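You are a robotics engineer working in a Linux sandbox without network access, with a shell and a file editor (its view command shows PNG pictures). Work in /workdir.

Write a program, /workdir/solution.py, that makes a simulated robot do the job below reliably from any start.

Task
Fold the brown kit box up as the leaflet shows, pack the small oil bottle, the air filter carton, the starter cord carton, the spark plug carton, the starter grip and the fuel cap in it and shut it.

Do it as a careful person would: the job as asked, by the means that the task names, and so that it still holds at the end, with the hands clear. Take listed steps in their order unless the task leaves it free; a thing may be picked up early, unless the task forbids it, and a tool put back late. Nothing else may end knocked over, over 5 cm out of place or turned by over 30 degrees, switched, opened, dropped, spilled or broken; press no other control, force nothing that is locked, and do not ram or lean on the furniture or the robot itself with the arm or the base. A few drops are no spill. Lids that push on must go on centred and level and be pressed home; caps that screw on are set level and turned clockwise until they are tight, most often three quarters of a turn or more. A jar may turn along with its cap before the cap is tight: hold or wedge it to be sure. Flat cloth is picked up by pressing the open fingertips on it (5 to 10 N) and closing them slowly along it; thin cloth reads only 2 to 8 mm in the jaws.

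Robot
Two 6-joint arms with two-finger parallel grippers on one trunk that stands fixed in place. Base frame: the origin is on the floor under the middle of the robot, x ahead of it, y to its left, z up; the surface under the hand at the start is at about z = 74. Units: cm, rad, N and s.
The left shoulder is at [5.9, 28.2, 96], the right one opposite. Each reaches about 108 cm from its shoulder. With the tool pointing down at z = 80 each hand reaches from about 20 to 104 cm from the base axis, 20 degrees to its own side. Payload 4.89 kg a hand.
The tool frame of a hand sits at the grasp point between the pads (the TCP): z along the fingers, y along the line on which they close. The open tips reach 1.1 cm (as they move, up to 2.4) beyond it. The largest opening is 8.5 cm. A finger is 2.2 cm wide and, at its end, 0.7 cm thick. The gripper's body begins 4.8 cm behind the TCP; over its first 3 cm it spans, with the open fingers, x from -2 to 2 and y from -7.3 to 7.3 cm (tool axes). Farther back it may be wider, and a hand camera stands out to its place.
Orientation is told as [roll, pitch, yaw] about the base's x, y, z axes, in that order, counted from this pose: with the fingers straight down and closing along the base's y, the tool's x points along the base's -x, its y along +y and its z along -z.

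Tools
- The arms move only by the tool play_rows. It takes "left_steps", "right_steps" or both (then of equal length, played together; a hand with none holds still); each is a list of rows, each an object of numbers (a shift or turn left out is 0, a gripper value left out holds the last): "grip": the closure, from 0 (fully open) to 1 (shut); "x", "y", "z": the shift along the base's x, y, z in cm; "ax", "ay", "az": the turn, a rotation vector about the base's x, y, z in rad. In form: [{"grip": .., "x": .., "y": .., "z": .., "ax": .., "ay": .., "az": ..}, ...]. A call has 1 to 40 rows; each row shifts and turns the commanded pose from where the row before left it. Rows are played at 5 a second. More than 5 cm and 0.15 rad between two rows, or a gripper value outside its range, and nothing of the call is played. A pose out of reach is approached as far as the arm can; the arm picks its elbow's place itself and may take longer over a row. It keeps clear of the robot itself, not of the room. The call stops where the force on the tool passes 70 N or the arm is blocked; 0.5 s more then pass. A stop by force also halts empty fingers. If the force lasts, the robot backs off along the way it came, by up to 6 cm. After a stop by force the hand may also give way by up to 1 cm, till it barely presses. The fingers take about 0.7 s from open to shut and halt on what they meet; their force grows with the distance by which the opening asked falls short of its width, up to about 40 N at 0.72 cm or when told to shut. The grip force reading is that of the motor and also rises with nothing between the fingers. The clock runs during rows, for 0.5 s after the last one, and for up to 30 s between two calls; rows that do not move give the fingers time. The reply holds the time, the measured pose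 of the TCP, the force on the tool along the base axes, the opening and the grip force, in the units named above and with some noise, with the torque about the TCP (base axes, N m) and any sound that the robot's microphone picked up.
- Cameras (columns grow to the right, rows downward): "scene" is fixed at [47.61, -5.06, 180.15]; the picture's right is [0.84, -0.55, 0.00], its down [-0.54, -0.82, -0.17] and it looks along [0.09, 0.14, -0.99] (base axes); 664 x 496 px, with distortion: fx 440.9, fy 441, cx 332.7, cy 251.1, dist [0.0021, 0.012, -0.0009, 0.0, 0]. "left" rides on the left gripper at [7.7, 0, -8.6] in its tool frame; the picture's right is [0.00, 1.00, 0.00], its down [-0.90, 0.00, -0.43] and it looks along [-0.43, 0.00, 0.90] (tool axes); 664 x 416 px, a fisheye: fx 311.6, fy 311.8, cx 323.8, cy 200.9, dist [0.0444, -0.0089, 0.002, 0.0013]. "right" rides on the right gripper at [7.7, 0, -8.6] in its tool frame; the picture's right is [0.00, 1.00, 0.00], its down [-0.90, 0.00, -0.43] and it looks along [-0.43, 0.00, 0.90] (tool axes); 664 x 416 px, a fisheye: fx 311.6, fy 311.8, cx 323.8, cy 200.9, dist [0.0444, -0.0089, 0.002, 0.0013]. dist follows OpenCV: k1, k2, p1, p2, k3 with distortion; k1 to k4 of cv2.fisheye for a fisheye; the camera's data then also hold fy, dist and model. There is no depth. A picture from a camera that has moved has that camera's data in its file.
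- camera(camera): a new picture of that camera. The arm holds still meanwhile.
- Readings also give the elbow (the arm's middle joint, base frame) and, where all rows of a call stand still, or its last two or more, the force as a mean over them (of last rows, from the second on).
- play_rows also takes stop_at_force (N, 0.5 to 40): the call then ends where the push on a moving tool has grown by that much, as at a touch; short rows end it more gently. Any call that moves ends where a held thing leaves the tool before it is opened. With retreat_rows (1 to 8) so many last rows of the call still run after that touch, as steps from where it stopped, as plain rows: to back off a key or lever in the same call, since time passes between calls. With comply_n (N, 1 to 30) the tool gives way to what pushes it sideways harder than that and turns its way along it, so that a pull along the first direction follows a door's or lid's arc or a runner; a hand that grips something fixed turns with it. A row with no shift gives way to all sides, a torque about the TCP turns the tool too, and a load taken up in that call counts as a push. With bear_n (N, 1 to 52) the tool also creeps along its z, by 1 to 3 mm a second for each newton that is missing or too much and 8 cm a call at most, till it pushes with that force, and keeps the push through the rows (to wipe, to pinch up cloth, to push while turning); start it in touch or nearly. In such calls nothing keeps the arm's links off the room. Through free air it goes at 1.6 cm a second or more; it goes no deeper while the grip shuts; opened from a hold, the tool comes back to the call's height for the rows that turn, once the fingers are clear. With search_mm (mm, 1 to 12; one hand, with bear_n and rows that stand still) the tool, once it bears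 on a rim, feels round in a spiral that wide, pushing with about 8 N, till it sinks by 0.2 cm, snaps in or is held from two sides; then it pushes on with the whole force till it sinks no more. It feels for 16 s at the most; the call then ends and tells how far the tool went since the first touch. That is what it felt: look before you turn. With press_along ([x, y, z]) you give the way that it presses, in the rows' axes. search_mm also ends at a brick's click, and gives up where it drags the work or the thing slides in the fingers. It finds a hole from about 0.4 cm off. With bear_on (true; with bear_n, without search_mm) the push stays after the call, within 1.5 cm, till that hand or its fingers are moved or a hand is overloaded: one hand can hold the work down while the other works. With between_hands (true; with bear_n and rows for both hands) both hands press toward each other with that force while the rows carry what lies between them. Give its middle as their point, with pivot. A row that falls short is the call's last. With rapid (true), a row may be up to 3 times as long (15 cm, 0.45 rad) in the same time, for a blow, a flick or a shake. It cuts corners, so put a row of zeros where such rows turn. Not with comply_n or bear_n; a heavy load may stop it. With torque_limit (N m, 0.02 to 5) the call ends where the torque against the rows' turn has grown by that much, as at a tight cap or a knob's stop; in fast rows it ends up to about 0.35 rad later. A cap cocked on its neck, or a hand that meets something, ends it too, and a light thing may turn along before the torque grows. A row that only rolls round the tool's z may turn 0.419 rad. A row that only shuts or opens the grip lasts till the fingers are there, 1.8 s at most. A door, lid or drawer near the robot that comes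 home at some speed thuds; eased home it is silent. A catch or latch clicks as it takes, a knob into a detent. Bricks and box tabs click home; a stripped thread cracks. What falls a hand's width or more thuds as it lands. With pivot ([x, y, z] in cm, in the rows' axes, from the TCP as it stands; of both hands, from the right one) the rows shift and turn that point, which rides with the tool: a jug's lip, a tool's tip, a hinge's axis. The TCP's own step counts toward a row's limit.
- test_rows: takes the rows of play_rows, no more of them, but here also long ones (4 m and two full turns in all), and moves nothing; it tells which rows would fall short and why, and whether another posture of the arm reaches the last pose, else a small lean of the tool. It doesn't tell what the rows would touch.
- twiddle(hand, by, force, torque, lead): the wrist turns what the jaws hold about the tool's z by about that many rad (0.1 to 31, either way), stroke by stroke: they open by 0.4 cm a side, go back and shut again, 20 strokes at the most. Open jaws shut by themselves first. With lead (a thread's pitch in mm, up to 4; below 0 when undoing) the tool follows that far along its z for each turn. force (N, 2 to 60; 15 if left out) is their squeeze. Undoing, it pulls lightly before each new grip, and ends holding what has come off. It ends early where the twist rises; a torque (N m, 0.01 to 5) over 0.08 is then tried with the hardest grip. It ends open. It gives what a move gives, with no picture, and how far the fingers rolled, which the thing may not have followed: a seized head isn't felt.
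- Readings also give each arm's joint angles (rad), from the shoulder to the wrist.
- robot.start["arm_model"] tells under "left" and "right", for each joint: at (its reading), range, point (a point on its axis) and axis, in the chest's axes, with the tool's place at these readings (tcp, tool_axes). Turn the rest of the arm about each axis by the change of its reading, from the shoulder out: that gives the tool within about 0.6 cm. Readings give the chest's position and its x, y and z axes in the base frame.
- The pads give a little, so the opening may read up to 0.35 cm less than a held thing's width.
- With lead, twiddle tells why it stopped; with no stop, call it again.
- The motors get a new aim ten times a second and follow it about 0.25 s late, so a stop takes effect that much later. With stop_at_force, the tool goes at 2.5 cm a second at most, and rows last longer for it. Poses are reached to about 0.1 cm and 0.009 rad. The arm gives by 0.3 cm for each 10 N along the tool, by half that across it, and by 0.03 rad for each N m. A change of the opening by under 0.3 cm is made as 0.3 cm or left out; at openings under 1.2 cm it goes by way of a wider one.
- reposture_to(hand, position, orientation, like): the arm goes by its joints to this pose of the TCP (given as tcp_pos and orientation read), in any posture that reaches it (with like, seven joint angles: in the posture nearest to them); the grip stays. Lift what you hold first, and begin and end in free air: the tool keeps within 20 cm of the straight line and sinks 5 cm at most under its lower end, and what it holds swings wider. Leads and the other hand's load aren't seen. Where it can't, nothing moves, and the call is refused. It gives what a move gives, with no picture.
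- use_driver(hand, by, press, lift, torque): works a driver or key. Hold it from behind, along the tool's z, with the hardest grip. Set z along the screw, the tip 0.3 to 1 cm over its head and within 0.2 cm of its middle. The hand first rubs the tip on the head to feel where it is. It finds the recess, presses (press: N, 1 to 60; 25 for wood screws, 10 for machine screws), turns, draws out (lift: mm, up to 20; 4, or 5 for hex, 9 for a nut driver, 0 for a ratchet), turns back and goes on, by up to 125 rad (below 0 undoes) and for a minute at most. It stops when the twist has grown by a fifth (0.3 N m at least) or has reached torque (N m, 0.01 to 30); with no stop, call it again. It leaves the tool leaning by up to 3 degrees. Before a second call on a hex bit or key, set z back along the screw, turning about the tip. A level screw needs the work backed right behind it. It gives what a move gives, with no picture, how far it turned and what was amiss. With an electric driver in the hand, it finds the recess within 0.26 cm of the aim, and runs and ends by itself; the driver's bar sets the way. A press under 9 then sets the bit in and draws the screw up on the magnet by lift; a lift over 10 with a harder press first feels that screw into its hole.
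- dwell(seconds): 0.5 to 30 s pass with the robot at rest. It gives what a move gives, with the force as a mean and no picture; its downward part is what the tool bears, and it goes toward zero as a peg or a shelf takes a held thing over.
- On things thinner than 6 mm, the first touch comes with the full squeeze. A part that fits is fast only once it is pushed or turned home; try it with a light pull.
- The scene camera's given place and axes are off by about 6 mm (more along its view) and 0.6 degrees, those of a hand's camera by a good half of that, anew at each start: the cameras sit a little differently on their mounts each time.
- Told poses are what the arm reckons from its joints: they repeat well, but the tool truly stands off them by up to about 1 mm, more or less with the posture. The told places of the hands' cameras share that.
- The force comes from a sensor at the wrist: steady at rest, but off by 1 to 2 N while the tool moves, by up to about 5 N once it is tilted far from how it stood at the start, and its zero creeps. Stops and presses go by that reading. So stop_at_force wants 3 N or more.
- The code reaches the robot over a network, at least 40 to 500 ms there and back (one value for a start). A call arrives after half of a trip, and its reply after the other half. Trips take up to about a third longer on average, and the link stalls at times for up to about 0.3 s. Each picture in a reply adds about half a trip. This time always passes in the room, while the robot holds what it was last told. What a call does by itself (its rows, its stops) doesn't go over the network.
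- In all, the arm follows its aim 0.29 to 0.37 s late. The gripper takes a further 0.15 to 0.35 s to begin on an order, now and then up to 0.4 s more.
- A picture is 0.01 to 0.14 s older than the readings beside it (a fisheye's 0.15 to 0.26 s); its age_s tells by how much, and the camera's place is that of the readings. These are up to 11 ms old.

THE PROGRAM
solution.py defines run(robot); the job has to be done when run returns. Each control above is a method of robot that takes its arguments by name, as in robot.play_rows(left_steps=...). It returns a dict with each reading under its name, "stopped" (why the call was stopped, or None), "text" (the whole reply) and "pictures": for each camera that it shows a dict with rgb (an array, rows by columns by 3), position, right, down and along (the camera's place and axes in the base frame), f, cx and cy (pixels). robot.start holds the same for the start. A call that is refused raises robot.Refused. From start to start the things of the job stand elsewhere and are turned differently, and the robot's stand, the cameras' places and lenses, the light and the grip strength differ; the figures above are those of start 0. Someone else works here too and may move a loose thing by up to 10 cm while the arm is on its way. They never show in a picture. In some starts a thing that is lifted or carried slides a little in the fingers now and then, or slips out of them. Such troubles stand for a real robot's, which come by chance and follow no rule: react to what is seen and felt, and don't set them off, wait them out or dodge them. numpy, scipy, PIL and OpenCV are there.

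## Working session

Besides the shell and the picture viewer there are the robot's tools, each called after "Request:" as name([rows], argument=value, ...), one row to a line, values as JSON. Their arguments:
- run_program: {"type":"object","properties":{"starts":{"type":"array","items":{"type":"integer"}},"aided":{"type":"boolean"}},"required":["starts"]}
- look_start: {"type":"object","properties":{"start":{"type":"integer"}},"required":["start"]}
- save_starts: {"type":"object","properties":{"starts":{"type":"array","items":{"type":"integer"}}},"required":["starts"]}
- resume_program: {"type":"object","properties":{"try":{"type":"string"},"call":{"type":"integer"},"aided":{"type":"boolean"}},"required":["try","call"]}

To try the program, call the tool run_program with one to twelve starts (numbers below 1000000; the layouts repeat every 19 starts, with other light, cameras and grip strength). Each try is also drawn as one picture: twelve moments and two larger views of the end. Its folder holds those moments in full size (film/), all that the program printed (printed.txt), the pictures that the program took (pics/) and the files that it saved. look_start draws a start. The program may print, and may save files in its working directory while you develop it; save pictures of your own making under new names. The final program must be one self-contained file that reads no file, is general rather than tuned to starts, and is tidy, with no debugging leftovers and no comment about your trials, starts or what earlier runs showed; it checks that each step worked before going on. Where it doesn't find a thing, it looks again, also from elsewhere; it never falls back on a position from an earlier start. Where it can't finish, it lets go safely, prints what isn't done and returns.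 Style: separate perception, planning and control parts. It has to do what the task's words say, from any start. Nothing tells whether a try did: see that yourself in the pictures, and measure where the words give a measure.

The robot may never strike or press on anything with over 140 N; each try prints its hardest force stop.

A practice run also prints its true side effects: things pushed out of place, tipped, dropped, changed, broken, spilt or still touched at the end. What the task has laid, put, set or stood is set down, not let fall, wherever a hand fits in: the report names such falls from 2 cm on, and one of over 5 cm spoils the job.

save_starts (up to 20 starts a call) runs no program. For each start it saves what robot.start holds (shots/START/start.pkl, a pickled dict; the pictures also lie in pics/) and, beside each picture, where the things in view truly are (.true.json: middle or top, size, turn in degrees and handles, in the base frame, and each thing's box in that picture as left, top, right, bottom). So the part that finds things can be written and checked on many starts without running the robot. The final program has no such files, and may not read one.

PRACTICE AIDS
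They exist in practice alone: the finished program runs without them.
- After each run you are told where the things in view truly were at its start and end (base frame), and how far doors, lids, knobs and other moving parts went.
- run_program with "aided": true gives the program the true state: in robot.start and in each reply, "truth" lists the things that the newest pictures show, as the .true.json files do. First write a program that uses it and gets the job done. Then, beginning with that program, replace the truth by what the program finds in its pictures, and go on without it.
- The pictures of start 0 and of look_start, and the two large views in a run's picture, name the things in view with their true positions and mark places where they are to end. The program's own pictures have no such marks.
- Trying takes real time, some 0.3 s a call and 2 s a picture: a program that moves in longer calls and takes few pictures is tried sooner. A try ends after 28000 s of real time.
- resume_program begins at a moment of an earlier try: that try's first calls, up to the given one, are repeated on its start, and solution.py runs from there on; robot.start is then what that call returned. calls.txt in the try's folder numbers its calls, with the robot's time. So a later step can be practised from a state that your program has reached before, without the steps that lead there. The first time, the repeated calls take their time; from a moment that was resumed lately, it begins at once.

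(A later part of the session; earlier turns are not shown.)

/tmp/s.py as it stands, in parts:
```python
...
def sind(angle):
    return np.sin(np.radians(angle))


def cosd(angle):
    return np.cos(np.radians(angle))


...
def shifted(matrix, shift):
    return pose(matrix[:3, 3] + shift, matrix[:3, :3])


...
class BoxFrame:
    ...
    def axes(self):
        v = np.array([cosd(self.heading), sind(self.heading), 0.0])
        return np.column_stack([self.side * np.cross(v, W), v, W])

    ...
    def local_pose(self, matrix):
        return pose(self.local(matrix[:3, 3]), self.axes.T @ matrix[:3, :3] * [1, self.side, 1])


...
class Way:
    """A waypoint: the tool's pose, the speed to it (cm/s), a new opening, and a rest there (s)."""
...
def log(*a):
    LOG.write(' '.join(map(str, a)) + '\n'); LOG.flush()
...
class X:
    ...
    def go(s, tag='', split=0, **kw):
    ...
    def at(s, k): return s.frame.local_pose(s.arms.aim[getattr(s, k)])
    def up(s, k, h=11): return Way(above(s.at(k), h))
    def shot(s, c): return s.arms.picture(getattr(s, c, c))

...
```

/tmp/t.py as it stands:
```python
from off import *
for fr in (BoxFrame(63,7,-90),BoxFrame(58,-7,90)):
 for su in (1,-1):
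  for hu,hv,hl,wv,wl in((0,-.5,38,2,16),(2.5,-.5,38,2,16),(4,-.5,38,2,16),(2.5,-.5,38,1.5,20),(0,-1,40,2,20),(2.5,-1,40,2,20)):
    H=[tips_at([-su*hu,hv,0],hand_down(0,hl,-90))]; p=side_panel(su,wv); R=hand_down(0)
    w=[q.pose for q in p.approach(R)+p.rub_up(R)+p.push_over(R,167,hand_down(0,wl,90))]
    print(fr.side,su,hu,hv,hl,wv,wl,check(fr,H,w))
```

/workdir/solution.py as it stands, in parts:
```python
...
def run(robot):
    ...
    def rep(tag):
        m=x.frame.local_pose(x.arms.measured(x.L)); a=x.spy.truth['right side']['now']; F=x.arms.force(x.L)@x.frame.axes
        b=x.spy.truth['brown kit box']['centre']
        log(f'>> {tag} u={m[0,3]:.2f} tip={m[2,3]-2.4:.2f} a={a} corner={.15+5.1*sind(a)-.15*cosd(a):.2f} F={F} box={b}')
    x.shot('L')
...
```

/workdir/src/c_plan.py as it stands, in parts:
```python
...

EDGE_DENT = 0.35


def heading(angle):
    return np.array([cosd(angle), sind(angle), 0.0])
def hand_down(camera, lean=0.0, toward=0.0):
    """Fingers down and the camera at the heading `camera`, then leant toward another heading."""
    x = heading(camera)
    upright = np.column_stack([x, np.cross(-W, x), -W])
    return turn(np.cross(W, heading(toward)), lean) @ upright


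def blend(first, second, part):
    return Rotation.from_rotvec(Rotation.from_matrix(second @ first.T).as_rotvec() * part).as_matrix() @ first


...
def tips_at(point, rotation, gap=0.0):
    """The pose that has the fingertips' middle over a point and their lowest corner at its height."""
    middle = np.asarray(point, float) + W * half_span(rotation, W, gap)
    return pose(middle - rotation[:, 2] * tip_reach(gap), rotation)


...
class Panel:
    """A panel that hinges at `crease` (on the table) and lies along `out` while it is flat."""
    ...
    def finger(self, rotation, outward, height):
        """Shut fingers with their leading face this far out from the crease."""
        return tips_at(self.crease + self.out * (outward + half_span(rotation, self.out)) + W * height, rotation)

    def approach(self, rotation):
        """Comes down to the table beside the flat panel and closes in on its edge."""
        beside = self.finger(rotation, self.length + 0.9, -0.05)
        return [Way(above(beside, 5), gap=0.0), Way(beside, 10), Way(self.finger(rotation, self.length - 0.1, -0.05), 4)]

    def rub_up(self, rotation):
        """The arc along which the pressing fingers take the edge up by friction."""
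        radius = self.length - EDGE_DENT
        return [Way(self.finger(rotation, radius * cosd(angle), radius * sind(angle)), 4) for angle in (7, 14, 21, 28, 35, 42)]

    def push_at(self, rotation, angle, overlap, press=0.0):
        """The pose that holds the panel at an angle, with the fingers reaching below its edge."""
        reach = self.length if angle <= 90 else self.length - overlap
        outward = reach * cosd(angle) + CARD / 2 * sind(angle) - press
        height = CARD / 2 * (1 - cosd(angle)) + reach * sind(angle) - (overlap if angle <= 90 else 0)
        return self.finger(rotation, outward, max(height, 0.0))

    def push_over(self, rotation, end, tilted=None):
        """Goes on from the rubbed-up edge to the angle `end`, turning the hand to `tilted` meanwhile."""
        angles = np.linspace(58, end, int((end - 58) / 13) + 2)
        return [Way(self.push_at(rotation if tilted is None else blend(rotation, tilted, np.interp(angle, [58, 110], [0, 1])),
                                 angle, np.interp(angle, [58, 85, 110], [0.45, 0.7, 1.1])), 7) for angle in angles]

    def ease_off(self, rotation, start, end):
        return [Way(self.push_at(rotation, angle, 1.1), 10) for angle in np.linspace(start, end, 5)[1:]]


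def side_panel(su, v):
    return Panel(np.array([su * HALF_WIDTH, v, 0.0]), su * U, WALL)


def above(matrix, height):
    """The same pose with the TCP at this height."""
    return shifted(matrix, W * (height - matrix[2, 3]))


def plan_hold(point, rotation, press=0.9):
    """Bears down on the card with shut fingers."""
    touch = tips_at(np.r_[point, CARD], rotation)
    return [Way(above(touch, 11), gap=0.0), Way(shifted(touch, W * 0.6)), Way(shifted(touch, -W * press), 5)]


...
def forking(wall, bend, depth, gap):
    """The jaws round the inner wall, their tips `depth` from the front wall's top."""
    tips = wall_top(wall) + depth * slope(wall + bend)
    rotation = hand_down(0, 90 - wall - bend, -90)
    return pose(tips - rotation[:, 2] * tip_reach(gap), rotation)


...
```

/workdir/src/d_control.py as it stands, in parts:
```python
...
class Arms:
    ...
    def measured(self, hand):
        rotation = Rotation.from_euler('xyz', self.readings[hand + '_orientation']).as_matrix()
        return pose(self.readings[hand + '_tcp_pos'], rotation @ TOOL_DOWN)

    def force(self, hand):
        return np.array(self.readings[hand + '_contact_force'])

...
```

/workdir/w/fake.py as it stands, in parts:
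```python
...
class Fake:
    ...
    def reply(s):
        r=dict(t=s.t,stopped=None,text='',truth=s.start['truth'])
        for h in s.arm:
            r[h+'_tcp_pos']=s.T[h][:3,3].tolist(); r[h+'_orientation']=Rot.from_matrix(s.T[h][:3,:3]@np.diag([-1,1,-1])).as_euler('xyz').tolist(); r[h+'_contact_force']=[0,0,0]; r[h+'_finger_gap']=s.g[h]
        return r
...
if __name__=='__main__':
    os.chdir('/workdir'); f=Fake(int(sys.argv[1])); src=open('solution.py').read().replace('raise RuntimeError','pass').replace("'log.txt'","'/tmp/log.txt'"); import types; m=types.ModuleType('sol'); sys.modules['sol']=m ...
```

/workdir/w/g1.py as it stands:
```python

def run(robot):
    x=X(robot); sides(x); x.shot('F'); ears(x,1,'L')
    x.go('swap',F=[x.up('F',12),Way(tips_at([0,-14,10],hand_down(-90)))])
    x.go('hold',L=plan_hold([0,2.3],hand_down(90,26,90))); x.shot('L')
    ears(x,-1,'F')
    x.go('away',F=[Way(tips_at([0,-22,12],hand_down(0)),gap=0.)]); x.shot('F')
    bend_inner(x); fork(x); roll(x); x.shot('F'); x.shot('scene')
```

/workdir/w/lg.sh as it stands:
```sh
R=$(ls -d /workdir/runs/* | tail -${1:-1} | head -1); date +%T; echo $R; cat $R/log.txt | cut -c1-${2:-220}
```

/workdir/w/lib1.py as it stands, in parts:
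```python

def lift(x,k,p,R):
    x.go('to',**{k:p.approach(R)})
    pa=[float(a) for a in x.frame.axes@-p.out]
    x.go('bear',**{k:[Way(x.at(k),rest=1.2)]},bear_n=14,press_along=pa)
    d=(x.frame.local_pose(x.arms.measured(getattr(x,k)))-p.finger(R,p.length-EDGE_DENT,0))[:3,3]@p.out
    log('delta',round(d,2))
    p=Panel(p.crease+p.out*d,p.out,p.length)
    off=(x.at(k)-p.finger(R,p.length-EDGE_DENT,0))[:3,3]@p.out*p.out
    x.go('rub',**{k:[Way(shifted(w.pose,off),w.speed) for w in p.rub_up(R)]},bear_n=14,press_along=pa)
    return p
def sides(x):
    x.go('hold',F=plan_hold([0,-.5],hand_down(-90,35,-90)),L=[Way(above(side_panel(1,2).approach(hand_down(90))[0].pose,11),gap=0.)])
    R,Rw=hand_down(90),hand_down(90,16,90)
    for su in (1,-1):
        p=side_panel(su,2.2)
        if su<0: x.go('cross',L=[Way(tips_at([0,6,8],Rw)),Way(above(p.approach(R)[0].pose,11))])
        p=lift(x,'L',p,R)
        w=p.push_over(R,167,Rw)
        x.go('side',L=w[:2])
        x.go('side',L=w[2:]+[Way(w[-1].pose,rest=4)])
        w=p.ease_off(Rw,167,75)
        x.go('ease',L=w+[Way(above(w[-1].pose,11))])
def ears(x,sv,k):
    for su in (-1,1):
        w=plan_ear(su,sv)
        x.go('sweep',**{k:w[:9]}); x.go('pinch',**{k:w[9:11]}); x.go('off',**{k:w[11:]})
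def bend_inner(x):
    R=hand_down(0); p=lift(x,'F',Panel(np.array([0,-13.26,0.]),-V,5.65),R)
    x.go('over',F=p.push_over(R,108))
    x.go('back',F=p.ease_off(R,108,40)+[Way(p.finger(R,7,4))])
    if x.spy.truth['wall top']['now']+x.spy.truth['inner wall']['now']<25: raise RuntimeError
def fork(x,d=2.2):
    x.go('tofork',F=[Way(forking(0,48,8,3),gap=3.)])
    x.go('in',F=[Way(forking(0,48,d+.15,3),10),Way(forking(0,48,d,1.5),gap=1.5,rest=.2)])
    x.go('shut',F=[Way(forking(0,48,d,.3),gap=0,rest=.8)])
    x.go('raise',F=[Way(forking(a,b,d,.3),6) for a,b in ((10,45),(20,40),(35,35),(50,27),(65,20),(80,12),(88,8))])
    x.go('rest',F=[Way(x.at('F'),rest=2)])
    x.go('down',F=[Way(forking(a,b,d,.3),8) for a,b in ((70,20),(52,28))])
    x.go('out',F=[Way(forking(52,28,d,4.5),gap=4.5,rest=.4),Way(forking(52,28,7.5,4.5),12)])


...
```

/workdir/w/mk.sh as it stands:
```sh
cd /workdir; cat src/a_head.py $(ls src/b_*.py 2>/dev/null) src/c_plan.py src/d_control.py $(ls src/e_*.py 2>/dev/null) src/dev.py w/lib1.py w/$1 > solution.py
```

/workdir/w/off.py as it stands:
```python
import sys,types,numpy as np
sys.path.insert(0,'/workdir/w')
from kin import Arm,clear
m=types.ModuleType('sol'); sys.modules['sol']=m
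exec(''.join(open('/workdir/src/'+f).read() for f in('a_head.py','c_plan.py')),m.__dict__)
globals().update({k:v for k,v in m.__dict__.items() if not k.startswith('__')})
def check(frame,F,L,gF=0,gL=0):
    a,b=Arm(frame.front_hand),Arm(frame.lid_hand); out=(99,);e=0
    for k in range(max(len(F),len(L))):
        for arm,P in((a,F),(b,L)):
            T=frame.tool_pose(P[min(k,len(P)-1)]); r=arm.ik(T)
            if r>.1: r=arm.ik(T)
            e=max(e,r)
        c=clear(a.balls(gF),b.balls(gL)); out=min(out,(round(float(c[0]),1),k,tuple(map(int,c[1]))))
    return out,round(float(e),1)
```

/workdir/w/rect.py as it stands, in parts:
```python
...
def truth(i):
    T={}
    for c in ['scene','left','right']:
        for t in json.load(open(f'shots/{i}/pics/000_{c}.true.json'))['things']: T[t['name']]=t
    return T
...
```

```bash
cd /workdir; cp /tmp/t.py w/t.py; python w/t.py
```

```text
1.0 1 0 -0.5 38 2 16 ((4.9, 18, (30, 29)), 0.0)
1.0 1 2.5 -0.5 38 2 16 ((5.1, 18, (30, 29)), 0.0)
1.0 1 4 -0.5 38 2 16 ((5.5, 18, (30, 29)), 0.0)
1.0 1 2.5 -0.5 38 1.5 20 ((5.3, 18, (30, 29)), 0.0)
1.0 1 0 -1 40 2 20 ((5.8, 9, (30, 29)), 0.0)
1.0 1 2.5 -1 40 2 20 ((6.6, 18, (30, 29)), 0.0)
1.0 -1 0 -0.5 38 2 16 ((5.1, 18, (26, 30)), 0.0)
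1.0 -1 2.5 -0.5 38 2 16 ((5.3, 18, (26, 30)), 0.0)
1.0 -1 4 -0.5 38 2 16 ((5.7, 18, (26, 30)), 0.0)
1.0 -1 2.5 -0.5 38 1.5 20 ((5.5, 18, (26, 30)), 0.0)
1.0 -1 0 -1 40 2 20 ((6.1, 18, (26, 29)), 0.0)
1.0 -1 2.5 -1 40 2 20 ((6.7, 18, (26, 30)), 0.0)
-1.0 1 0 -0.5 38 2 16 ((4.9, 18, (30, 26)), 0.0)
-1.0 1 2.5 -0.5 38 2 16 ((5.1, 18, (30, 26)), 0.0)
-1.0 1 4 -0.5 38 2 16 ((5.5, 18, (30, 26)), 0.0)
-1.0 1 2.5 -0.5 38 1.5 20 ((5.3, 18, (30, 26)), 0.0)
-1.0 1 0 -1 40 2 20 ((5.8, 9, (30, 26)), 0.0)
-1.0 1 2.5 -1 40 2 20 ((6.6, 18, (30, 26)), 0.0)
-1.0 -1 0 -0.5 38 2 16 ((5.1, 18, (29, 30)), 0.0)
-1.0 -1 2.5 -0.5 38 2 16 ((5.3, 18, (29, 30)), 0.0)
-1.0 -1 4 -0.5 38 2 16 ((5.7, 18, (29, 30)), 0.0)
-1.0 -1 2.5 -0.5 38 1.5 20 ((5.5, 18, (29, 30)), 0.0)
-1.0 -1 0 -1 40 2 20 ((6.1, 18, (29, 26)), 0.0)
-1.0 -1 2.5 -1 40 2 20 ((6.7, 18, (29, 30)), 0.0)
```

```bash
cd /workdir; python - <<'EOF'
s=open('src/c_plan.py').read()
i=s.index('    def approach'); j=s.index('    def push_at')
s=s[:i]+'''    def approach(self, rotation):
        """Comes down to the table beside the flat panel and closes in on its edge."""
        beside = self.finger(rotation, self.length + 0.9, -0.1)
        return [Way(above(beside, 5), gap=0.0), Way(beside, 10), Way(self.finger(rotation, self.length, -0.1), 4)]

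    def rub_up(self, start):
        """The arc from `start` along which the pressing fingers take the edge up by friction."""
        return [Way(shifted(start, self.length * (self.out * (cosd(angle) - 1) + W * sind(angle))), 4) for angle in range(8, 49, 8)]

'''+s[j:]
i=s.index('    def push_over'); j=s.index('    def ease_off')
s=s[:i]+'''    def push_over(self, rotation, end, tilted=None, slide=(0, 0, 0)):
        """Goes on from the rubbed-up edge to the angle `end`; the hand may tilt and slide meanwhile."""
        ways = []
        for angle in np.linspace(58, end, int((end - 58) / 13) + 2):
            part = np.interp(angle, [58, 100], [0, 1])
            turned = rotation if tilted is None else blend(rotation, tilted, part)
            overlap = np.interp(angle, [58, 85, 110], [0.3, 0.7, 1.1])
            ways.append(Way(shifted(self.push_at(turned, angle, overlap), part * np.asarray(slide)), 7))
        return ways

'''+s[j:]
s=s.replace("EDGE_DENT = 0.35\n\n\n","")
open('src/c_plan.py','w').write(s)
s=open('w/lib1.py').read()
i=s.index('def lift'); j=s.index('def ears')
s='''
def lift(x,k,p,R):
    for attempt in range(3):
        x.go('to',**{k:p.approach(R)})
        pa=[float(a) for a in x.frame.axes@-p.out]
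        x.go('bear',**{k:[Way(x.at(k),rest=1.2)]},bear_n=12,press_along=pa)
        d=(x.frame.local_pose(x.arms.measured(getattr(x,k)))-p.finger(R,p.length,0))[:3,3]@p.out
        log('delta',round(d,2))
        if attempt==0: p=Panel(p.crease+p.out*d,p.out,p.length)
        x.go('rub',**{k:p.rub_up(x.at(k))},bear_n=12,press_along=pa)
        if x.arms.force(getattr(x,k))@x.frame.axes@p.out>4: return p
        x.go('retry',**{k:[x.up(k,9),Way(above(p.approach(R)[0].pose,9))]})
    raise RuntimeError
def sides(x):
    R,Rw=hand_down(0),hand_down(0,20,90)
    x.go('hold',F=plan_hold([0,-1],hand_down(0,40,-90),1.15),L=[Way(above(side_panel(1,0).approach(R)[0].pose,11),gap=0.)])
    for su in (1,-1):
        p=side_panel(su,-.5)
        if su<0: x.go('cross',L=[Way(tips_at([0,6,8],Rw)),Way(tips_at([-14,4,8],Rw)),Way(above(p.approach(R)[0].pose,8))])
        p=lift(x,'L',p,R)
        w=p.push_over(R,165,Rw,V*2.5)
        x.go('side',L=w[:2])
        x.go('side',L=w[2:]+[Way(w[-1].pose,rest=4)])
        w=Panel(p.crease+V*2.5,p.out,p.length).ease_off(Rw,165,75)
        x.go('ease',L=w+[Way(above(w[-1].pose,11))])
'''+s[j:]
s=s.replace("R=hand_down(0); p=lift(x,'F'","R=hand_down(-90); p=lift(x,'F'")
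s=s.replace("x.go('tofork',F=[Way(forking(0,48,8,3),gap=3.)])","x.go('tofork',F=[x.up('F',10),Way(forking(0,48,10,3),gap=3.),Way(forking(0,48,8,3))])")
open('w/lib1.py','w').write(s)
s=open('w/g1.py').read()
s=s.replace("tips_at([0,-22,12],hand_down(0))","tips_at([0,-15,14],hand_down(-90))").replace("hand_down(90,26,90))","hand_down(90,26,90),1.15)")
open('w/g1.py','w').write(s)
EOF
sed -i "s/_contact_force'\]=\[0,0,0\]/_contact_force']=[0,0,0]/" w/fake.py; sed -i "s/replace('raise RuntimeError','pass')/replace('raise RuntimeError','pass').replace('@p.out>4','@p.out>-4')/" w/fake.py; sh w/mk.sh g1.py; python w/fake.py 4
```

```text
call 2: clear (np.float64(5.3), 5, (30, 25)) reach 0.0 j7 0.67 low 2.2
call 3: clear (np.float64(5.3), 0, (30, 25)) reach 0.0 j7 0.66 low 2.2
call 4: clear (np.float64(4.7), 5, (30, 29)) reach 0.0 j7 0.66 low 2.2
call 5: clear (np.float64(4.4), 0, (30, 29)) reach 0.0 j7 0.64 low 2.2
call 9: clear (np.float64(5.4), 4, (25, 30)) reach 0.0 j7 0.43 low 2.2
call 10: clear (np.float64(5.4), 0, (25, 30)) reach 0.0 j7 0.43 low 2.2
call 11: clear (np.float64(5.6), 0, (25, 30)) reach 0.0 j7 0.44 low 2.2
call 51: clear (np.float64(5.4), 0, (26, 25)) reach 0.0 j7 0.17 low 4.6
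call 52: clear (np.float64(4.1), 1, (26, 25)) reach 0.0 j7 0.23 low 4.6
call 53: clear (np.float64(4.7), 0, (26, 25)) reach 0.0 j7 0.23 low 4.6
call 54: clear (np.float64(5.3), 0, (26, 25)) reach 0.0 j7 0.22 low 4.6
call 55: clear (np.float64(5.7), 0, (26, 25)) reach 0.0 j7 0.22 low 4.6
call 57: clear (np.float64(4.9), 0, (26, 25)) reach 0.0 j7 0.22 low 4.6
call 58: clear (np.float64(5.9), 0, (26, 25)) reach 0.0 j7 0.22 low 4.6
calls 60 time 128.59999999999997
```

```bash
cd /workdir; sed -i 's/side_panel(su,-.5)/side_panel(su,.5)/; s/V\*2.5/V*1.5/g' w/lib1.py; sh w/mk.sh g1.py; python w/fake.py 4 | head -5
```

```text
call 4: clear (np.float64(5.3), 5, (30, 29)) reach 0.0 j7 0.65 low 2.2
call 5: clear (np.float64(5.0), 0, (30, 29)) reach 0.0 j7 0.63 low 2.2
call 9: clear (np.float64(5.9), 4, (26, 30)) reach 0.0 j7 0.42 low 2.2
call 10: clear (np.float64(5.9), 0, (26, 30)) reach 0.0 j7 0.42 low 2.2
call 51: clear (np.float64(5.4), 0, (26, 25)) reach 0.0 j7 0.17 low 4.6
```

Request:
run_program(starts=[4], aided=true)

```text
start 4: the program crashed; ended at 25 s after 13 calls; force stops 0; side effects: kit box is still touched; picture: runs/022_start4/film.png
truly, at the start (base frame, cm): brown kit box middle [64.4, 8.4, 74.1], turned -179.0 degrees; small oil bottle middle [76.1, -42.4, 75.0], turned 160.0 degrees; brown kit box inside top [64.4, 8.2, 74.3], turned -179.0 degrees; air filter carton middle [81.6, 31.7, 75.0], turned 82.0 degrees; starter cord carton middle [56.7, 35.0, 75.0], turned 38.0 degrees; spark plug carton middle [48.7, 31.8, 75.1], turned 99.0 degrees; starter grip middle [81.1, -28.2, 74.9], turned -42.0 degrees; fuel cap middle [56.1, -30.8, 75.0], turned -113.0 degrees; brown kit box lid flap middle [64.7, -22.3, 74.1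], turned to 0.0 degrees (shut 90.0, open 0.0); brown kit box right lid wing middle [52.4, -13.0, 74.1], turned to 0.0 degrees (shut 90.0, open 0.0); brown kit box lid middle [64.6, -12.5, 74.1], turned to 0.0 degrees (shut 90.0, open 0.0); brown kit box right front ear middle [51.1, 19.0, 74.1], turned to -0.0 degrees (shut 90.0, open 0.0); brown kit box inner wall middle [64.2, 24.9, 74.1], turned to -0.0 degrees (shut 90.0, open 0.0); brown kit box wall top middle [64.2, 22.0, 74.1], turned to -0.0 degrees (shut 90.0, open 0.0); brown kit box front wall middle [64.3, 19.1, 74.1], turned to -0.0 degrees (shut 90.0, open 0.0); brown kit box back wall middle [64.5, -2.3, 74.1], turned to -0.0 degrees (shut 90.0, open 0.0)
truly, at the end (base frame, cm): brown kit box middle [64.7, 8.4, 74.1], turned -179.0 degrees; small oil bottle middle [76.1, -42.4, 75.0], turned 160.0 degrees; brown kit box inside top [64.7, 8.3, 74.3], turned -179.0 degrees; air filter carton middle [81.6, 31.7, 75.0], turned 82.0 degrees; starter cord carton middle [56.7, 35.0, 75.0], turned 38.0 degrees; spark plug carton middle [48.7, 31.8, 75.1], turned 99.0 degrees; starter grip middle [81.1, -28.2, 74.9], turned -42.0 degrees; fuel cap middle [56.1, -30.8, 75.0], turned -113.0 degrees; brown kit box front wall middle [64.5, 19.2, 74.1], turned to 0.0 degrees (shut 90.0, open 0.0); brown kit box right side middle [51.5, 8.2, 74.2], turned to 0.4 degrees (shut 90.0, open 0.0); brown kit box wall top middle [64.5, 22.1, 74.2], turned to -0.0 degrees (shut 90.0, open 0.0); brown kit box back wall middle [64.9, -2.3, 74.1], turned to 0.0 degrees (shut 90.0, open 0.0); brown kit box left side middle [77.9, 8.7, 74.1], turned to 0.0 degrees (shut 90.0, open 0.0); brown kit box inner wall middle [64.4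, 24.9, 74.2], turned to -0.0 degrees (shut 90.0, open 0.0); brown kit box right back ear middle [51.7, -2.4, 74.2], turned to 0.0 degrees (shut 90.0, open 0.0); brown kit box right front ear middle [51.3, 19.0, 74.2], turned to 0.0 degrees (shut 90.0, open 0.0)
truly, parts that move: brown kit box lid flap turns from 90 (shut) to 0 (open) degrees: 0 at the start, 0 to 0 on the way, 0 at the end; brown kit box right lid wing turns from 90 (shut) to 0 (open) degrees: 0 at the start, 0 to 0 on the way, 0 at the end; brown kit box lid turns from 90 (shut) to 0 (open) degrees: 0 at the start, 0 to 0 on the way, 0 at the end; brown kit box right front ear turns from 90 (shut) to 0 (open) degrees: -0 at the start, -0 to -0 on the way, 0 at the end; brown kit box inner wall turns from 90 (shut) to 0 (open) degrees: -0 at the start, -0 to -0 on the way, -0 at the end; brown kit box wall top turns from 90 (shut) to 0 (open) degrees: -0 at the start, -0 to -0 on the way, -0 at the end; brown kit box front wall turns from 90 (shut) to 0 (open) degrees: -0 at the start, -0 to -0 on the way, 0 at the end; brown kit box back wall turns from 90 (shut) to 0 (open) degrees: -0 at the start, -0 to -0 on the way, 0 at the end
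Traceback (most recent call last):
  File "solution.py", line 433, in run
    x=X(robot); sides(x); x.shot('F'); ears(x,1,'L')
                ~~~~~^^^
  File "solution.py", line 393, in sides
    p=lift(x,'L',p,R)
  File "solution.py", line 386, in lift
    raise RuntimeError
RuntimeError
```

```bash
cd /workdir; sh w/lg.sh
```

```text
07:19:33
/workdir/runs/022_start4
#1 hold 3s L(0.0,-2.6,2.3) F(6,1,23) g0.0 R(17.8,0.1,11.0) F(1,1,0) g0.0 box=(64.4, 8.4, 74.1, -179.0, 0)
#2 to 5s R(16.9,0.5,2.4) F(4,0,2) g0.0 
#3 bear 7s R(16.7,0.4,2.4) F(11,1,4) g0.0 box=(64.5, 8.4, 74.1, -179.0, 0)
delta -0.11
#4 rub 9s R(15.1,0.5,6.1) F(1,-0,-0) g0.0 box=(64.6, 8.4, 74.1, -179.0, 0)
#5 retry 11s R(17.6,0.5,9.1) F(0,-0,0) g0.0 
#6 to 12s R(16.8,0.5,2.4) F(3,0,5) g0.0 
#7 bear 15s R(16.6,0.4,2.4) F(11,1,5) g0.0 
delta -0.1
#8 rub 17s R(15.0,0.5,6.1) F(1,-0,0) g0.0 box=(64.7, 8.4, 74.1, -179.0, 0)
#9 retry 18s R(17.7,0.5,9.0) F(0,0,1) g0.0 
#10 to 20s R(16.7,0.5,2.4) F(1,-1,2) g0.0 
#11 bear 22s R(16.6,0.5,2.4) F(11,1,5) g0.0 
delta -0.18
#12 rub 24s R(15.0,0.5,6.1) F(0,-0,0) g0.0 
#13 retry 25s R(17.6,0.5,9.0) F(1,-0,0) g0.0 
```

```bash
cd /workdir; cat > w/g2.py <<'EOF'
def run(robot):
    x=X(robot)
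    x.go('hold',F=plan_hold([0,-1],hand_down(0,40,-90),1.15),L=[Way(above(side_panel(1,1).approach(hand_down(0))[0].pose,8),gap=0.)])
    p=side_panel(1,.5)
    def rep(tag):
        m=x.frame.local_pose(x.arms.measured(x.L)); a=x.spy.truth['right side']['now']; F=x.arms.force(x.L)@x.frame.axes
        b=x.spy.truth['brown kit box']['centre']
        log(f'>> {tag} u={m[0,3]:.2f} tip={m[2,3]-2.4:.2f} a={a} corner={.15+5.1*sind(a)-.15*cosd(a):.2f} F={F} box={b}')
    x.shot('L')
    for cam,N,sp,bear,rest in ((0,12,1,1,0),(0,12,2,1,0),(0,12,4,1,0),(0,12,4,1,1),(0,12,1,0,0),(0,12,4,0,0),(0,8,1,1,0),(90,12,1,1,0),(90,12,4,1,0),(90,8,1,1,0)):
        R=hand_down(cam); log('>> ---',cam,N,'speed',sp,'bear',bear,'rest',rest); z=-.1
        b=p.finger(R,6.2,z)
        x.go('to',L=[Way(above(b,3.5)),Way(b,8),Way(p.finger(R,4.9,z),4)])
        pa=[float(a) for a in x.frame.axes@-p.out]
        x.go('bear',L=[Way(x.at('L'),rest=1.2)],bear_n=N,press_along=pa); rep('press')
        s=x.at('L')
        w=([Way(s,rest=1)] if rest else [])+[Way(shifted(s,U*5.1*(cosd(a)-1)+W*5.1*sind(a)),sp) for a in (8,16)]
        x.go('rub',L=w,**(dict(bear_n=N,press_along=pa) if bear else {})); rep('up')
        x.go('off',L=[Way(p.finger(R,6.5,1.),6)])
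EOF
sh w/mk.sh g2.py
```

```text
(no output)
```

Request:
run_program(starts=[4], aided=true)

```text
start 4: the program ran to its end; ended at 77 s after 42 calls; force stops 0; side effects: kit box is still touched; picture: runs/023_start4/film.png
truly, at the start (base frame, cm): brown kit box middle [64.4, 8.4, 74.1], turned -179.0 degrees; small oil bottle middle [76.1, -42.4, 75.0], turned 160.0 degrees; brown kit box inside top [64.4, 8.2, 74.3], turned -179.0 degrees; air filter carton middle [81.6, 31.7, 75.0], turned 82.0 degrees; starter cord carton middle [56.7, 35.0, 75.0], turned 38.0 degrees; spark plug carton middle [48.7, 31.8, 75.1], turned 99.0 degrees; starter grip middle [81.1, -28.2, 74.9], turned -42.0 degrees; fuel cap middle [56.1, -30.8, 75.0], turned -113.0 degrees; brown kit box lid flap middle [64.7, -22.3, 74.1], turned to 0.0 degrees (shut 90.0, open 0.0); brown kit box right lid wing middle [52.4, -13.0, 74.1], turned to 0.0 degrees (shut 90.0, open 0.0); brown kit box lid middle [64.6, -12.5, 74.1], turned to 0.0 degrees (shut 90.0, open 0.0); brown kit box right front ear middle [51.1, 19.0, 74.1], turned to -0.0 degrees (shut 90.0, open 0.0); brown kit box inner wall middle [64.2, 24.9, 74.1], turned to -0.0 degrees (shut 90.0, open 0.0); brown kit box wall top middle [64.2, 22.0, 74.1], turned to -0.0 degrees (shut 90.0, open 0.0); brown kit box front wall middle [64.3, 19.1, 74.1], turned to -0.0 degrees (shut 90.0, open 0.0); brown kit box back wall middle [64.5, -2.3, 74.1], turned to -0.0 degrees (shut 90.0, open 0.0)
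truly, at the end (base frame, cm): brown kit box middle [64.7, 8.5, 74.1], turned -179.0 degrees; small oil bottle middle [76.1, -42.4, 75.0], turned 160.0 degrees; brown kit box inside top [64.7, 8.3, 74.3], turned -179.0 degrees; air filter carton middle [81.6, 31.7, 75.0], turned 82.0 degrees; starter cord carton middle [56.7, 35.0, 75.0], turned 38.0 degrees; spark plug carton middle [48.7, 31.8, 75.1], turned 99.0 degrees; starter grip middle [81.1, -28.2, 74.9], turned -42.0 degrees; fuel cap middle [56.1, -30.8, 75.0], turned -113.0 degrees; brown kit box right side middle [51.5, 8.2, 74.1], turned to 0.0 degrees (shut 90.0, open 0.0); brown kit box front wall middle [64.5, 19.2, 74.1], turned to 0.0 degrees (shut 90.0, open 0.0); brown kit box wall top middle [64.4, 22.1, 74.2], turned to -0.0 degrees (shut 90.0, open 0.0); brown kit box right back ear middle [51.7, -2.4, 74.2], turned to 0.1 degrees (shut 90.0, open 0.0); brown kit box right front ear middle [51.3, 19.0, 74.2], turned to 0.0 degrees (shut 90.0, open 0.0); brown kit box back wall middle [64.9, -2.3, 74.1], turned to 0.0 degrees (shut 90.0, open 0.0); brown kit box left side middle [77.9, 8.7, 74.1], turned to 0.0 degrees (shut 90.0, open 0.0); brown kit box inner wall middle [64.4, 24.9, 74.2], turned to -0.0 degrees (shut 90.0, open 0.0)
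truly, parts that move: brown kit box lid flap turns from 90 (shut) to 0 (open) degrees: 0 at the start, 0 to 0 on the way, 0 at the end; brown kit box right lid wing turns from 90 (shut) to 0 (open) degrees: 0 at the start, 0 to 0 on the way, 0 at the end; brown kit box lid turns from 90 (shut) to 0 (open) degrees: 0 at the start, 0 to 0 on the way, 0 at the end; brown kit box right front ear turns from 90 (shut) to 0 (open) degrees: -0 at the start, -0 to -0 on the way, 0 at the end; brown kit box inner wall turns from 90 (shut) to 0 (open) degrees: -0 at the start, -0 to -0 on the way, -0 at the end; brown kit box wall top turns from 90 (shut) to 0 (open) degrees: -0 at the start, -0 to -0 on the way, -0 at the end; brown kit box front wall turns from 90 (shut) to 0 (open) degrees: -0 at the start, -0 to -0 on the way, 0 at the end; brown kit box back wall turns from 90 (shut) to 0 (open) degrees: -0 at the start, -0 to -0 on the way, 0 at the end
```

```bash
cd /workdir; sh w/lg.sh | grep -v '^#'
```

```text
07:24:23
/workdir/runs/023_start4
>> --- 0 12 speed 1 bear 1 rest 0
>> press u=16.74 tip=-0.02 a=-0.0 corner=0.00 F=[11.82  1.09  3.7 ] box=[64.5, 8.4, 74.1]
>> up u=16.50 tip=1.06 a=12.0 corner=1.06 F=[11.3  0.1 -2.1] box=[64.6, 8.5, 74.1]
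>> --- 0 12 speed 2 bear 1 rest 0
>> press u=16.61 tip=0.00 a=-0.0 corner=0.00 F=[10.92  1.01  4.3 ] box=[64.6, 8.5, 74.1]
>> up u=16.48 tip=1.06 a=11.9 corner=1.05 F=[10.59 -0.58 -1.7 ] box=[64.6, 8.5, 74.1]
>> --- 0 12 speed 4 bear 1 rest 0
>> press u=16.61 tip=0.02 a=0.0 corner=0.00 F=[11.62  0.9   4.8 ] box=[64.6, 8.5, 74.1]
>> up u=16.48 tip=1.09 a=12.4 corner=1.10 F=[ 9.59 -0.87 -2.1 ] box=[64.6, 8.5, 74.1]
>> --- 0 12 speed 4 bear 1 rest 1
>> press u=16.60 tip=0.00 a=-0.0 corner=0.00 F=[13.29 -0.63  4.8 ] box=[64.6, 8.5, 74.1]
>> up u=16.48 tip=1.12 a=12.7 corner=1.12 F=[ 9.99 -0.47 -1.9 ] box=[64.6, 8.5, 74.1]
>> --- 0 12 speed 1 bear 0 rest 0
>> press u=16.60 tip=-0.01 a=0.0 corner=0.00 F=[11.62  0.8   4.5 ] box=[64.6, 8.5, 74.1]
>> up u=16.45 tip=1.09 a=12.2 corner=1.08 F=[12.8  -0.12 -1.2 ] box=[64.6, 8.5, 74.1]
>> --- 0 12 speed 4 bear 0 rest 0
>> press u=16.56 tip=0.00 a=0.0 corner=0.00 F=[11.82  0.79  5.  ] box=[64.6, 8.5, 74.1]
>> up u=16.43 tip=1.06 a=11.8 corner=1.05 F=[12.09 -0.51 -1.5 ] box=[64.7, 8.5, 74.1]
>> --- 0 8 speed 1 bear 1 rest 0
>> press u=16.55 tip=0.01 a=0.0 corner=0.00 F=[ 6.79 -0.42  3.6 ] box=[64.7, 8.5, 74.1]
>> up u=16.15 tip=1.29 a=0.0 corner=0.00 F=[1.01 0.28 0.2 ] box=[64.7, 8.5, 74.1]
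>> --- 90 12 speed 1 bear 1 rest 0
>> press u=15.93 tip=-0.01 a=-0.0 corner=0.00 F=[13.21  0.57  6.  ] box=[64.7, 8.5, 74.1]
>> up u=15.78 tip=1.11 a=12.8 corner=1.13 F=[11.49 -0.5  -1.5 ] box=[64.7, 8.5, 74.1]
>> --- 90 12 speed 4 bear 1 rest 0
>> press u=15.96 tip=0.00 a=-0.0 corner=0.00 F=[11.4 -0.2  4.9] box=[64.7, 8.5, 74.1]
>> up u=15.82 tip=1.07 a=12.3 corner=1.09 F=[ 9.38 -0.96 -1.7 ] box=[64.7, 8.5, 74.1]
>> --- 90 8 speed 1 bear 1 rest 0
>> press u=16.00 tip=-0.01 a=0.0 corner=0.00 F=[7.23 1.47 4.6 ] box=[64.7, 8.5, 74.1]
>> up u=15.81 tip=1.13 a=12.0 corner=1.06 F=[ 7.49 -0.43 -2.4 ] box=[64.7, 8.5, 74.1]
```

```bash
cd /workdir; python - <<'EOF'
s=open('src/c_plan.py').read()
s=s.replace("return [Way(shifted(start, self.length * (self.out * (cosd(angle) - 1) + W * sind(angle))), 4) for angle in range(8, 49, 8)]",
"""return [Way(shifted(start, self.length * (self.out * (cosd(angle) - 1) + W * sind(angle))), 1.3 if angle < 35 else 2.2)
                for angle in range(8, 49, 8)]""")
open('src/c_plan.py','w').write(s)
EOF
sed -i 's/bear_n=12/bear_n=13/g' w/lib1.py; sh w/mk.sh g1.py
```

```text
(no output)
```

Request:
run_program(starts=[4], aided=true)

```text
start 4: the program crashed; ended at 32 s after 13 calls; force stops 0; side effects: kit box is still touched; picture: runs/024_start4/film.png
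truly, at the start (base frame, cm): brown kit box middle [64.4, 8.4, 74.1], turned -179.0 degrees; small oil bottle middle [76.1, -42.4, 75.0], turned 160.0 degrees; brown kit box inside top [64.4, 8.2, 74.3], turned -179.0 degrees; air filter carton middle [81.6, 31.7, 75.0], turned 82.0 degrees; starter cord carton middle [56.7, 35.0, 75.0], turned 38.0 degrees; spark plug carton middle [48.7, 31.8, 75.1], turned 99.0 degrees; starter grip middle [81.1, -28.2, 74.9], turned -42.0 degrees; fuel cap middle [56.1, -30.8, 75.0], turned -113.0 degrees; brown kit box lid flap middle [64.7, -22.3, 74.1], turned to 0.0 degrees (shut 90.0, open 0.0); brown kit box right lid wing middle [52.4, -13.0, 74.1], turned to 0.0 degrees (shut 90.0, open 0.0); brown kit box lid middle [64.6, -12.5, 74.1], turned to 0.0 degrees (shut 90.0, open 0.0); brown kit box right front ear middle [51.1, 19.0, 74.1], turned to -0.0 degrees (shut 90.0, open 0.0); brown kit box inner wall middle [64.2, 24.9, 74.1], turned to -0.0 degrees (shut 90.0, open 0.0); brown kit box wall top middle [64.2, 22.0, 74.1], turned to -0.0 degrees (shut 90.0, open 0.0); brown kit box front wall middle [64.3, 19.1, 74.1], turned to -0.0 degrees (shut 90.0, open 0.0); brown kit box back wall middle [64.5, -2.3, 74.1], turned to -0.0 degrees (shut 90.0, open 0.0)
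truly, at the end (base frame, cm): brown kit box middle [64.8, 8.4, 74.1], turned -179.0 degrees; small oil bottle middle [76.1, -42.4, 75.0], turned 160.0 degrees; brown kit box inside top [64.8, 8.3, 74.3], turned -179.0 degrees; air filter carton middle [81.6, 31.7, 75.0], turned 82.0 degrees; starter cord carton middle [56.7, 35.0, 75.0], turned 38.0 degrees; spark plug carton middle [48.7, 31.8, 75.1], turned 99.0 degrees; starter grip middle [81.1, -28.2, 74.9], turned -42.0 degrees; fuel cap middle [56.1, -30.8, 75.0], turned -113.0 degrees; brown kit box front wall middle [64.6, 19.2, 74.1], turned to 0.0 degrees (shut 90.0, open 0.0); brown kit box right side middle [51.5, 8.2, 74.2], turned to 0.1 degrees (shut 90.0, open 0.0); brown kit box wall top middle [64.5, 22.1, 74.2], turned to -0.0 degrees (shut 90.0, open 0.0); brown kit box back wall middle [65.0, -2.3, 74.1], turned to 0.0 degrees (shut 90.0, open 0.0); brown kit box left side middle [78.0, 8.7, 74.2], turned to 0.0 degrees (shut 90.0, open 0.0); brown kit box inner wall middle [64.5, 24.9, 74.2], turned to -0.0 degrees (shut 90.0, open 0.0); brown kit box right back ear middle [51.8, -2.5, 74.2], turned to 0.0 degrees (shut 90.0, open 0.0); brown kit box right front ear middle [51.4, 18.9, 74.2], turned to 0.0 degrees (shut 90.0, open 0.0)
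truly, parts that move: brown kit box lid flap turns from 90 (shut) to 0 (open) degrees: 0 at the start, 0 to 0 on the way, 0 at the end; brown kit box right lid wing turns from 90 (shut) to 0 (open) degrees: 0 at the start, 0 to 0 on the way, 0 at the end; brown kit box lid turns from 90 (shut) to 0 (open) degrees: 0 at the start, 0 to 0 on the way, 0 at the end; brown kit box right front ear turns from 90 (shut) to 0 (open) degrees: -0 at the start, -0 to -0 on the way, 0 at the end; brown kit box inner wall turns from 90 (shut) to 0 (open) degrees: -0 at the start, -0 to -0 on the way, -0 at the end; brown kit box wall top turns from 90 (shut) to 0 (open) degrees: -0 at the start, -0 to -0 on the way, -0 at the end; brown kit box front wall turns from 90 (shut) to 0 (open) degrees: -0 at the start, -0 to -0 on the way, 0 at the end; brown kit box back wall turns from 90 (shut) to 0 (open) degrees: -0 at the start, -0 to -0 on the way, 0 at the end
Traceback (most recent call last):
  File "solution.py", line 434, in run
    x=X(robot); sides(x); x.shot('F'); ears(x,1,'L')
                ~~~~~^^^
  File "solution.py", line 394, in sides
    p=lift(x,'L',p,R)
  File "solution.py", line 387, in lift
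    raise RuntimeError
RuntimeError
```

```bash
cd /workdir; sh w/lg.sh
```

```text
07:27:41
/workdir/runs/024_start4
#1 hold 3s L(0.0,-2.6,2.3) F(6,0,24) g0.0 R(17.9,0.1,11.0) F(1,1,0) g0.0 box=(64.4, 8.4, 74.1, -179.0, 0)
#2 to 5s R(16.9,0.5,2.4) F(5,0,3) g0.0 
#3 bear 7s R(16.7,0.4,2.4) F(12,1,4) g0.0 box=(64.5, 8.4, 74.1, -179.0, 0)
delta -0.14
#4 rub 11s R(13.0,0.5,6.1) F(1,0,0) g0.0 box=(64.7, 8.4, 74.1, -179.0, 0)
#5 retry 13s R(17.6,0.5,9.0) F(0,-1,0) g0.0 
#6 to 15s R(16.7,0.5,2.4) F(3,-0,2) g0.0 
#7 bear 17s R(16.6,0.5,2.4) F(15,2,5) g0.0 
delta -0.16
#8 rub 21s R(13.2,0.5,6.1) F(0,-0,-0) g0.0 
#9 retry 22s R(17.6,0.5,9.0) F(0,-0,1) g0.0 
#10 to 24s R(16.7,0.5,2.4) F(2,-0,2) g0.0 
#11 bear 26s R(16.5,0.5,2.4) F(14,-0,6) g0.0 
delta -0.24
#12 rub 30s R(13.2,0.5,6.1) F(1,0,0) g0.0 box=(64.8, 8.4, 74.1, -179.0, 0)
#13 retry 32s R(17.6,0.5,9.1) F(1,-0,0) g0.0 
```

```bash
cd /workdir; ls runs/024_start4/film; cat runs/024_start4/calls.txt; grep -n "def rub_up" -A6 runs/024_start4/solution.py; grep -n "^def lift" -A14 runs/024_start4/solution.py
```

```text
00_0s.png
01_5s.png
02_5s.png
03_11s.png
04_11s.png
05_17s.png
06_17s.png
07_22s.png
08_22s.png
09_30s.png
10_30s.png
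11_32s.png
1 3.0 s play_rows
2 5.0 s play_rows
3 7.3 s play_rows
4 11.3 s play_rows
5 12.8 s play_rows
6 14.6 s play_rows
7 16.8 s play_rows
8 20.9 s play_rows
9 22.3 s play_rows
10 24.1 s play_rows
11 26.4 s play_rows
12 30.4 s play_rows
13 31.9 s play_rows
165:    def rub_up(self, start):
166-        """The arc from `start` along which the pressing fingers take the edge up by friction."""
167-        return [Way(shifted(start, self.length * (self.out * (cosd(angle) - 1) + W * sind(angle))), 1.3 if angle < 35 else 2.2)
168-                for angle in range(8, 49, 8)]
169-
170-    def push_at(self, rotation, angle, overlap, press=0.0):
171-        """The pose that holds the panel at an angle, with the fingers reaching below its edge."""
376:def lift(x,k,p,R):
377-    for attempt in range(3):
378-        x.go('to',**{k:p.approach(R)})
379-        pa=[float(a) for a in x.frame.axes@-p.out]
380-        x.go('bear',**{k:[Way(x.at(k),rest=1.2)]},bear_n=13,press_along=pa)
381-        d=(x.frame.local_pose(x.arms.measured(getattr(x,k)))-p.finger(R,p.length,0))[:3,3]@p.out
382-        log('delta',round(d,2))
383-        if attempt==0: p=Panel(p.crease+p.out*d,p.out,p.length)
384-        x.go('rub',**{k:p.rub_up(x.at(k))},bear_n=13,press_along=pa)
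385-        if x.arms.force(getattr(x,k))@x.frame.axes@p.out>4: return p
386-        x.go('retry',**{k:[x.up(k,9),Way(above(p.approach(R)[0].pose,9))]})
387-    raise RuntimeError
388-def sides(x):
389-    R,Rw=hand_down(0),hand_down(0,20,90)
390-    x.go('hold',F=plan_hold([0,-1],hand_down(0,40,-90),1.15),L=[Way(above(side_panel(1,0).approach(R)[0].pose,11),gap=0.)])
```

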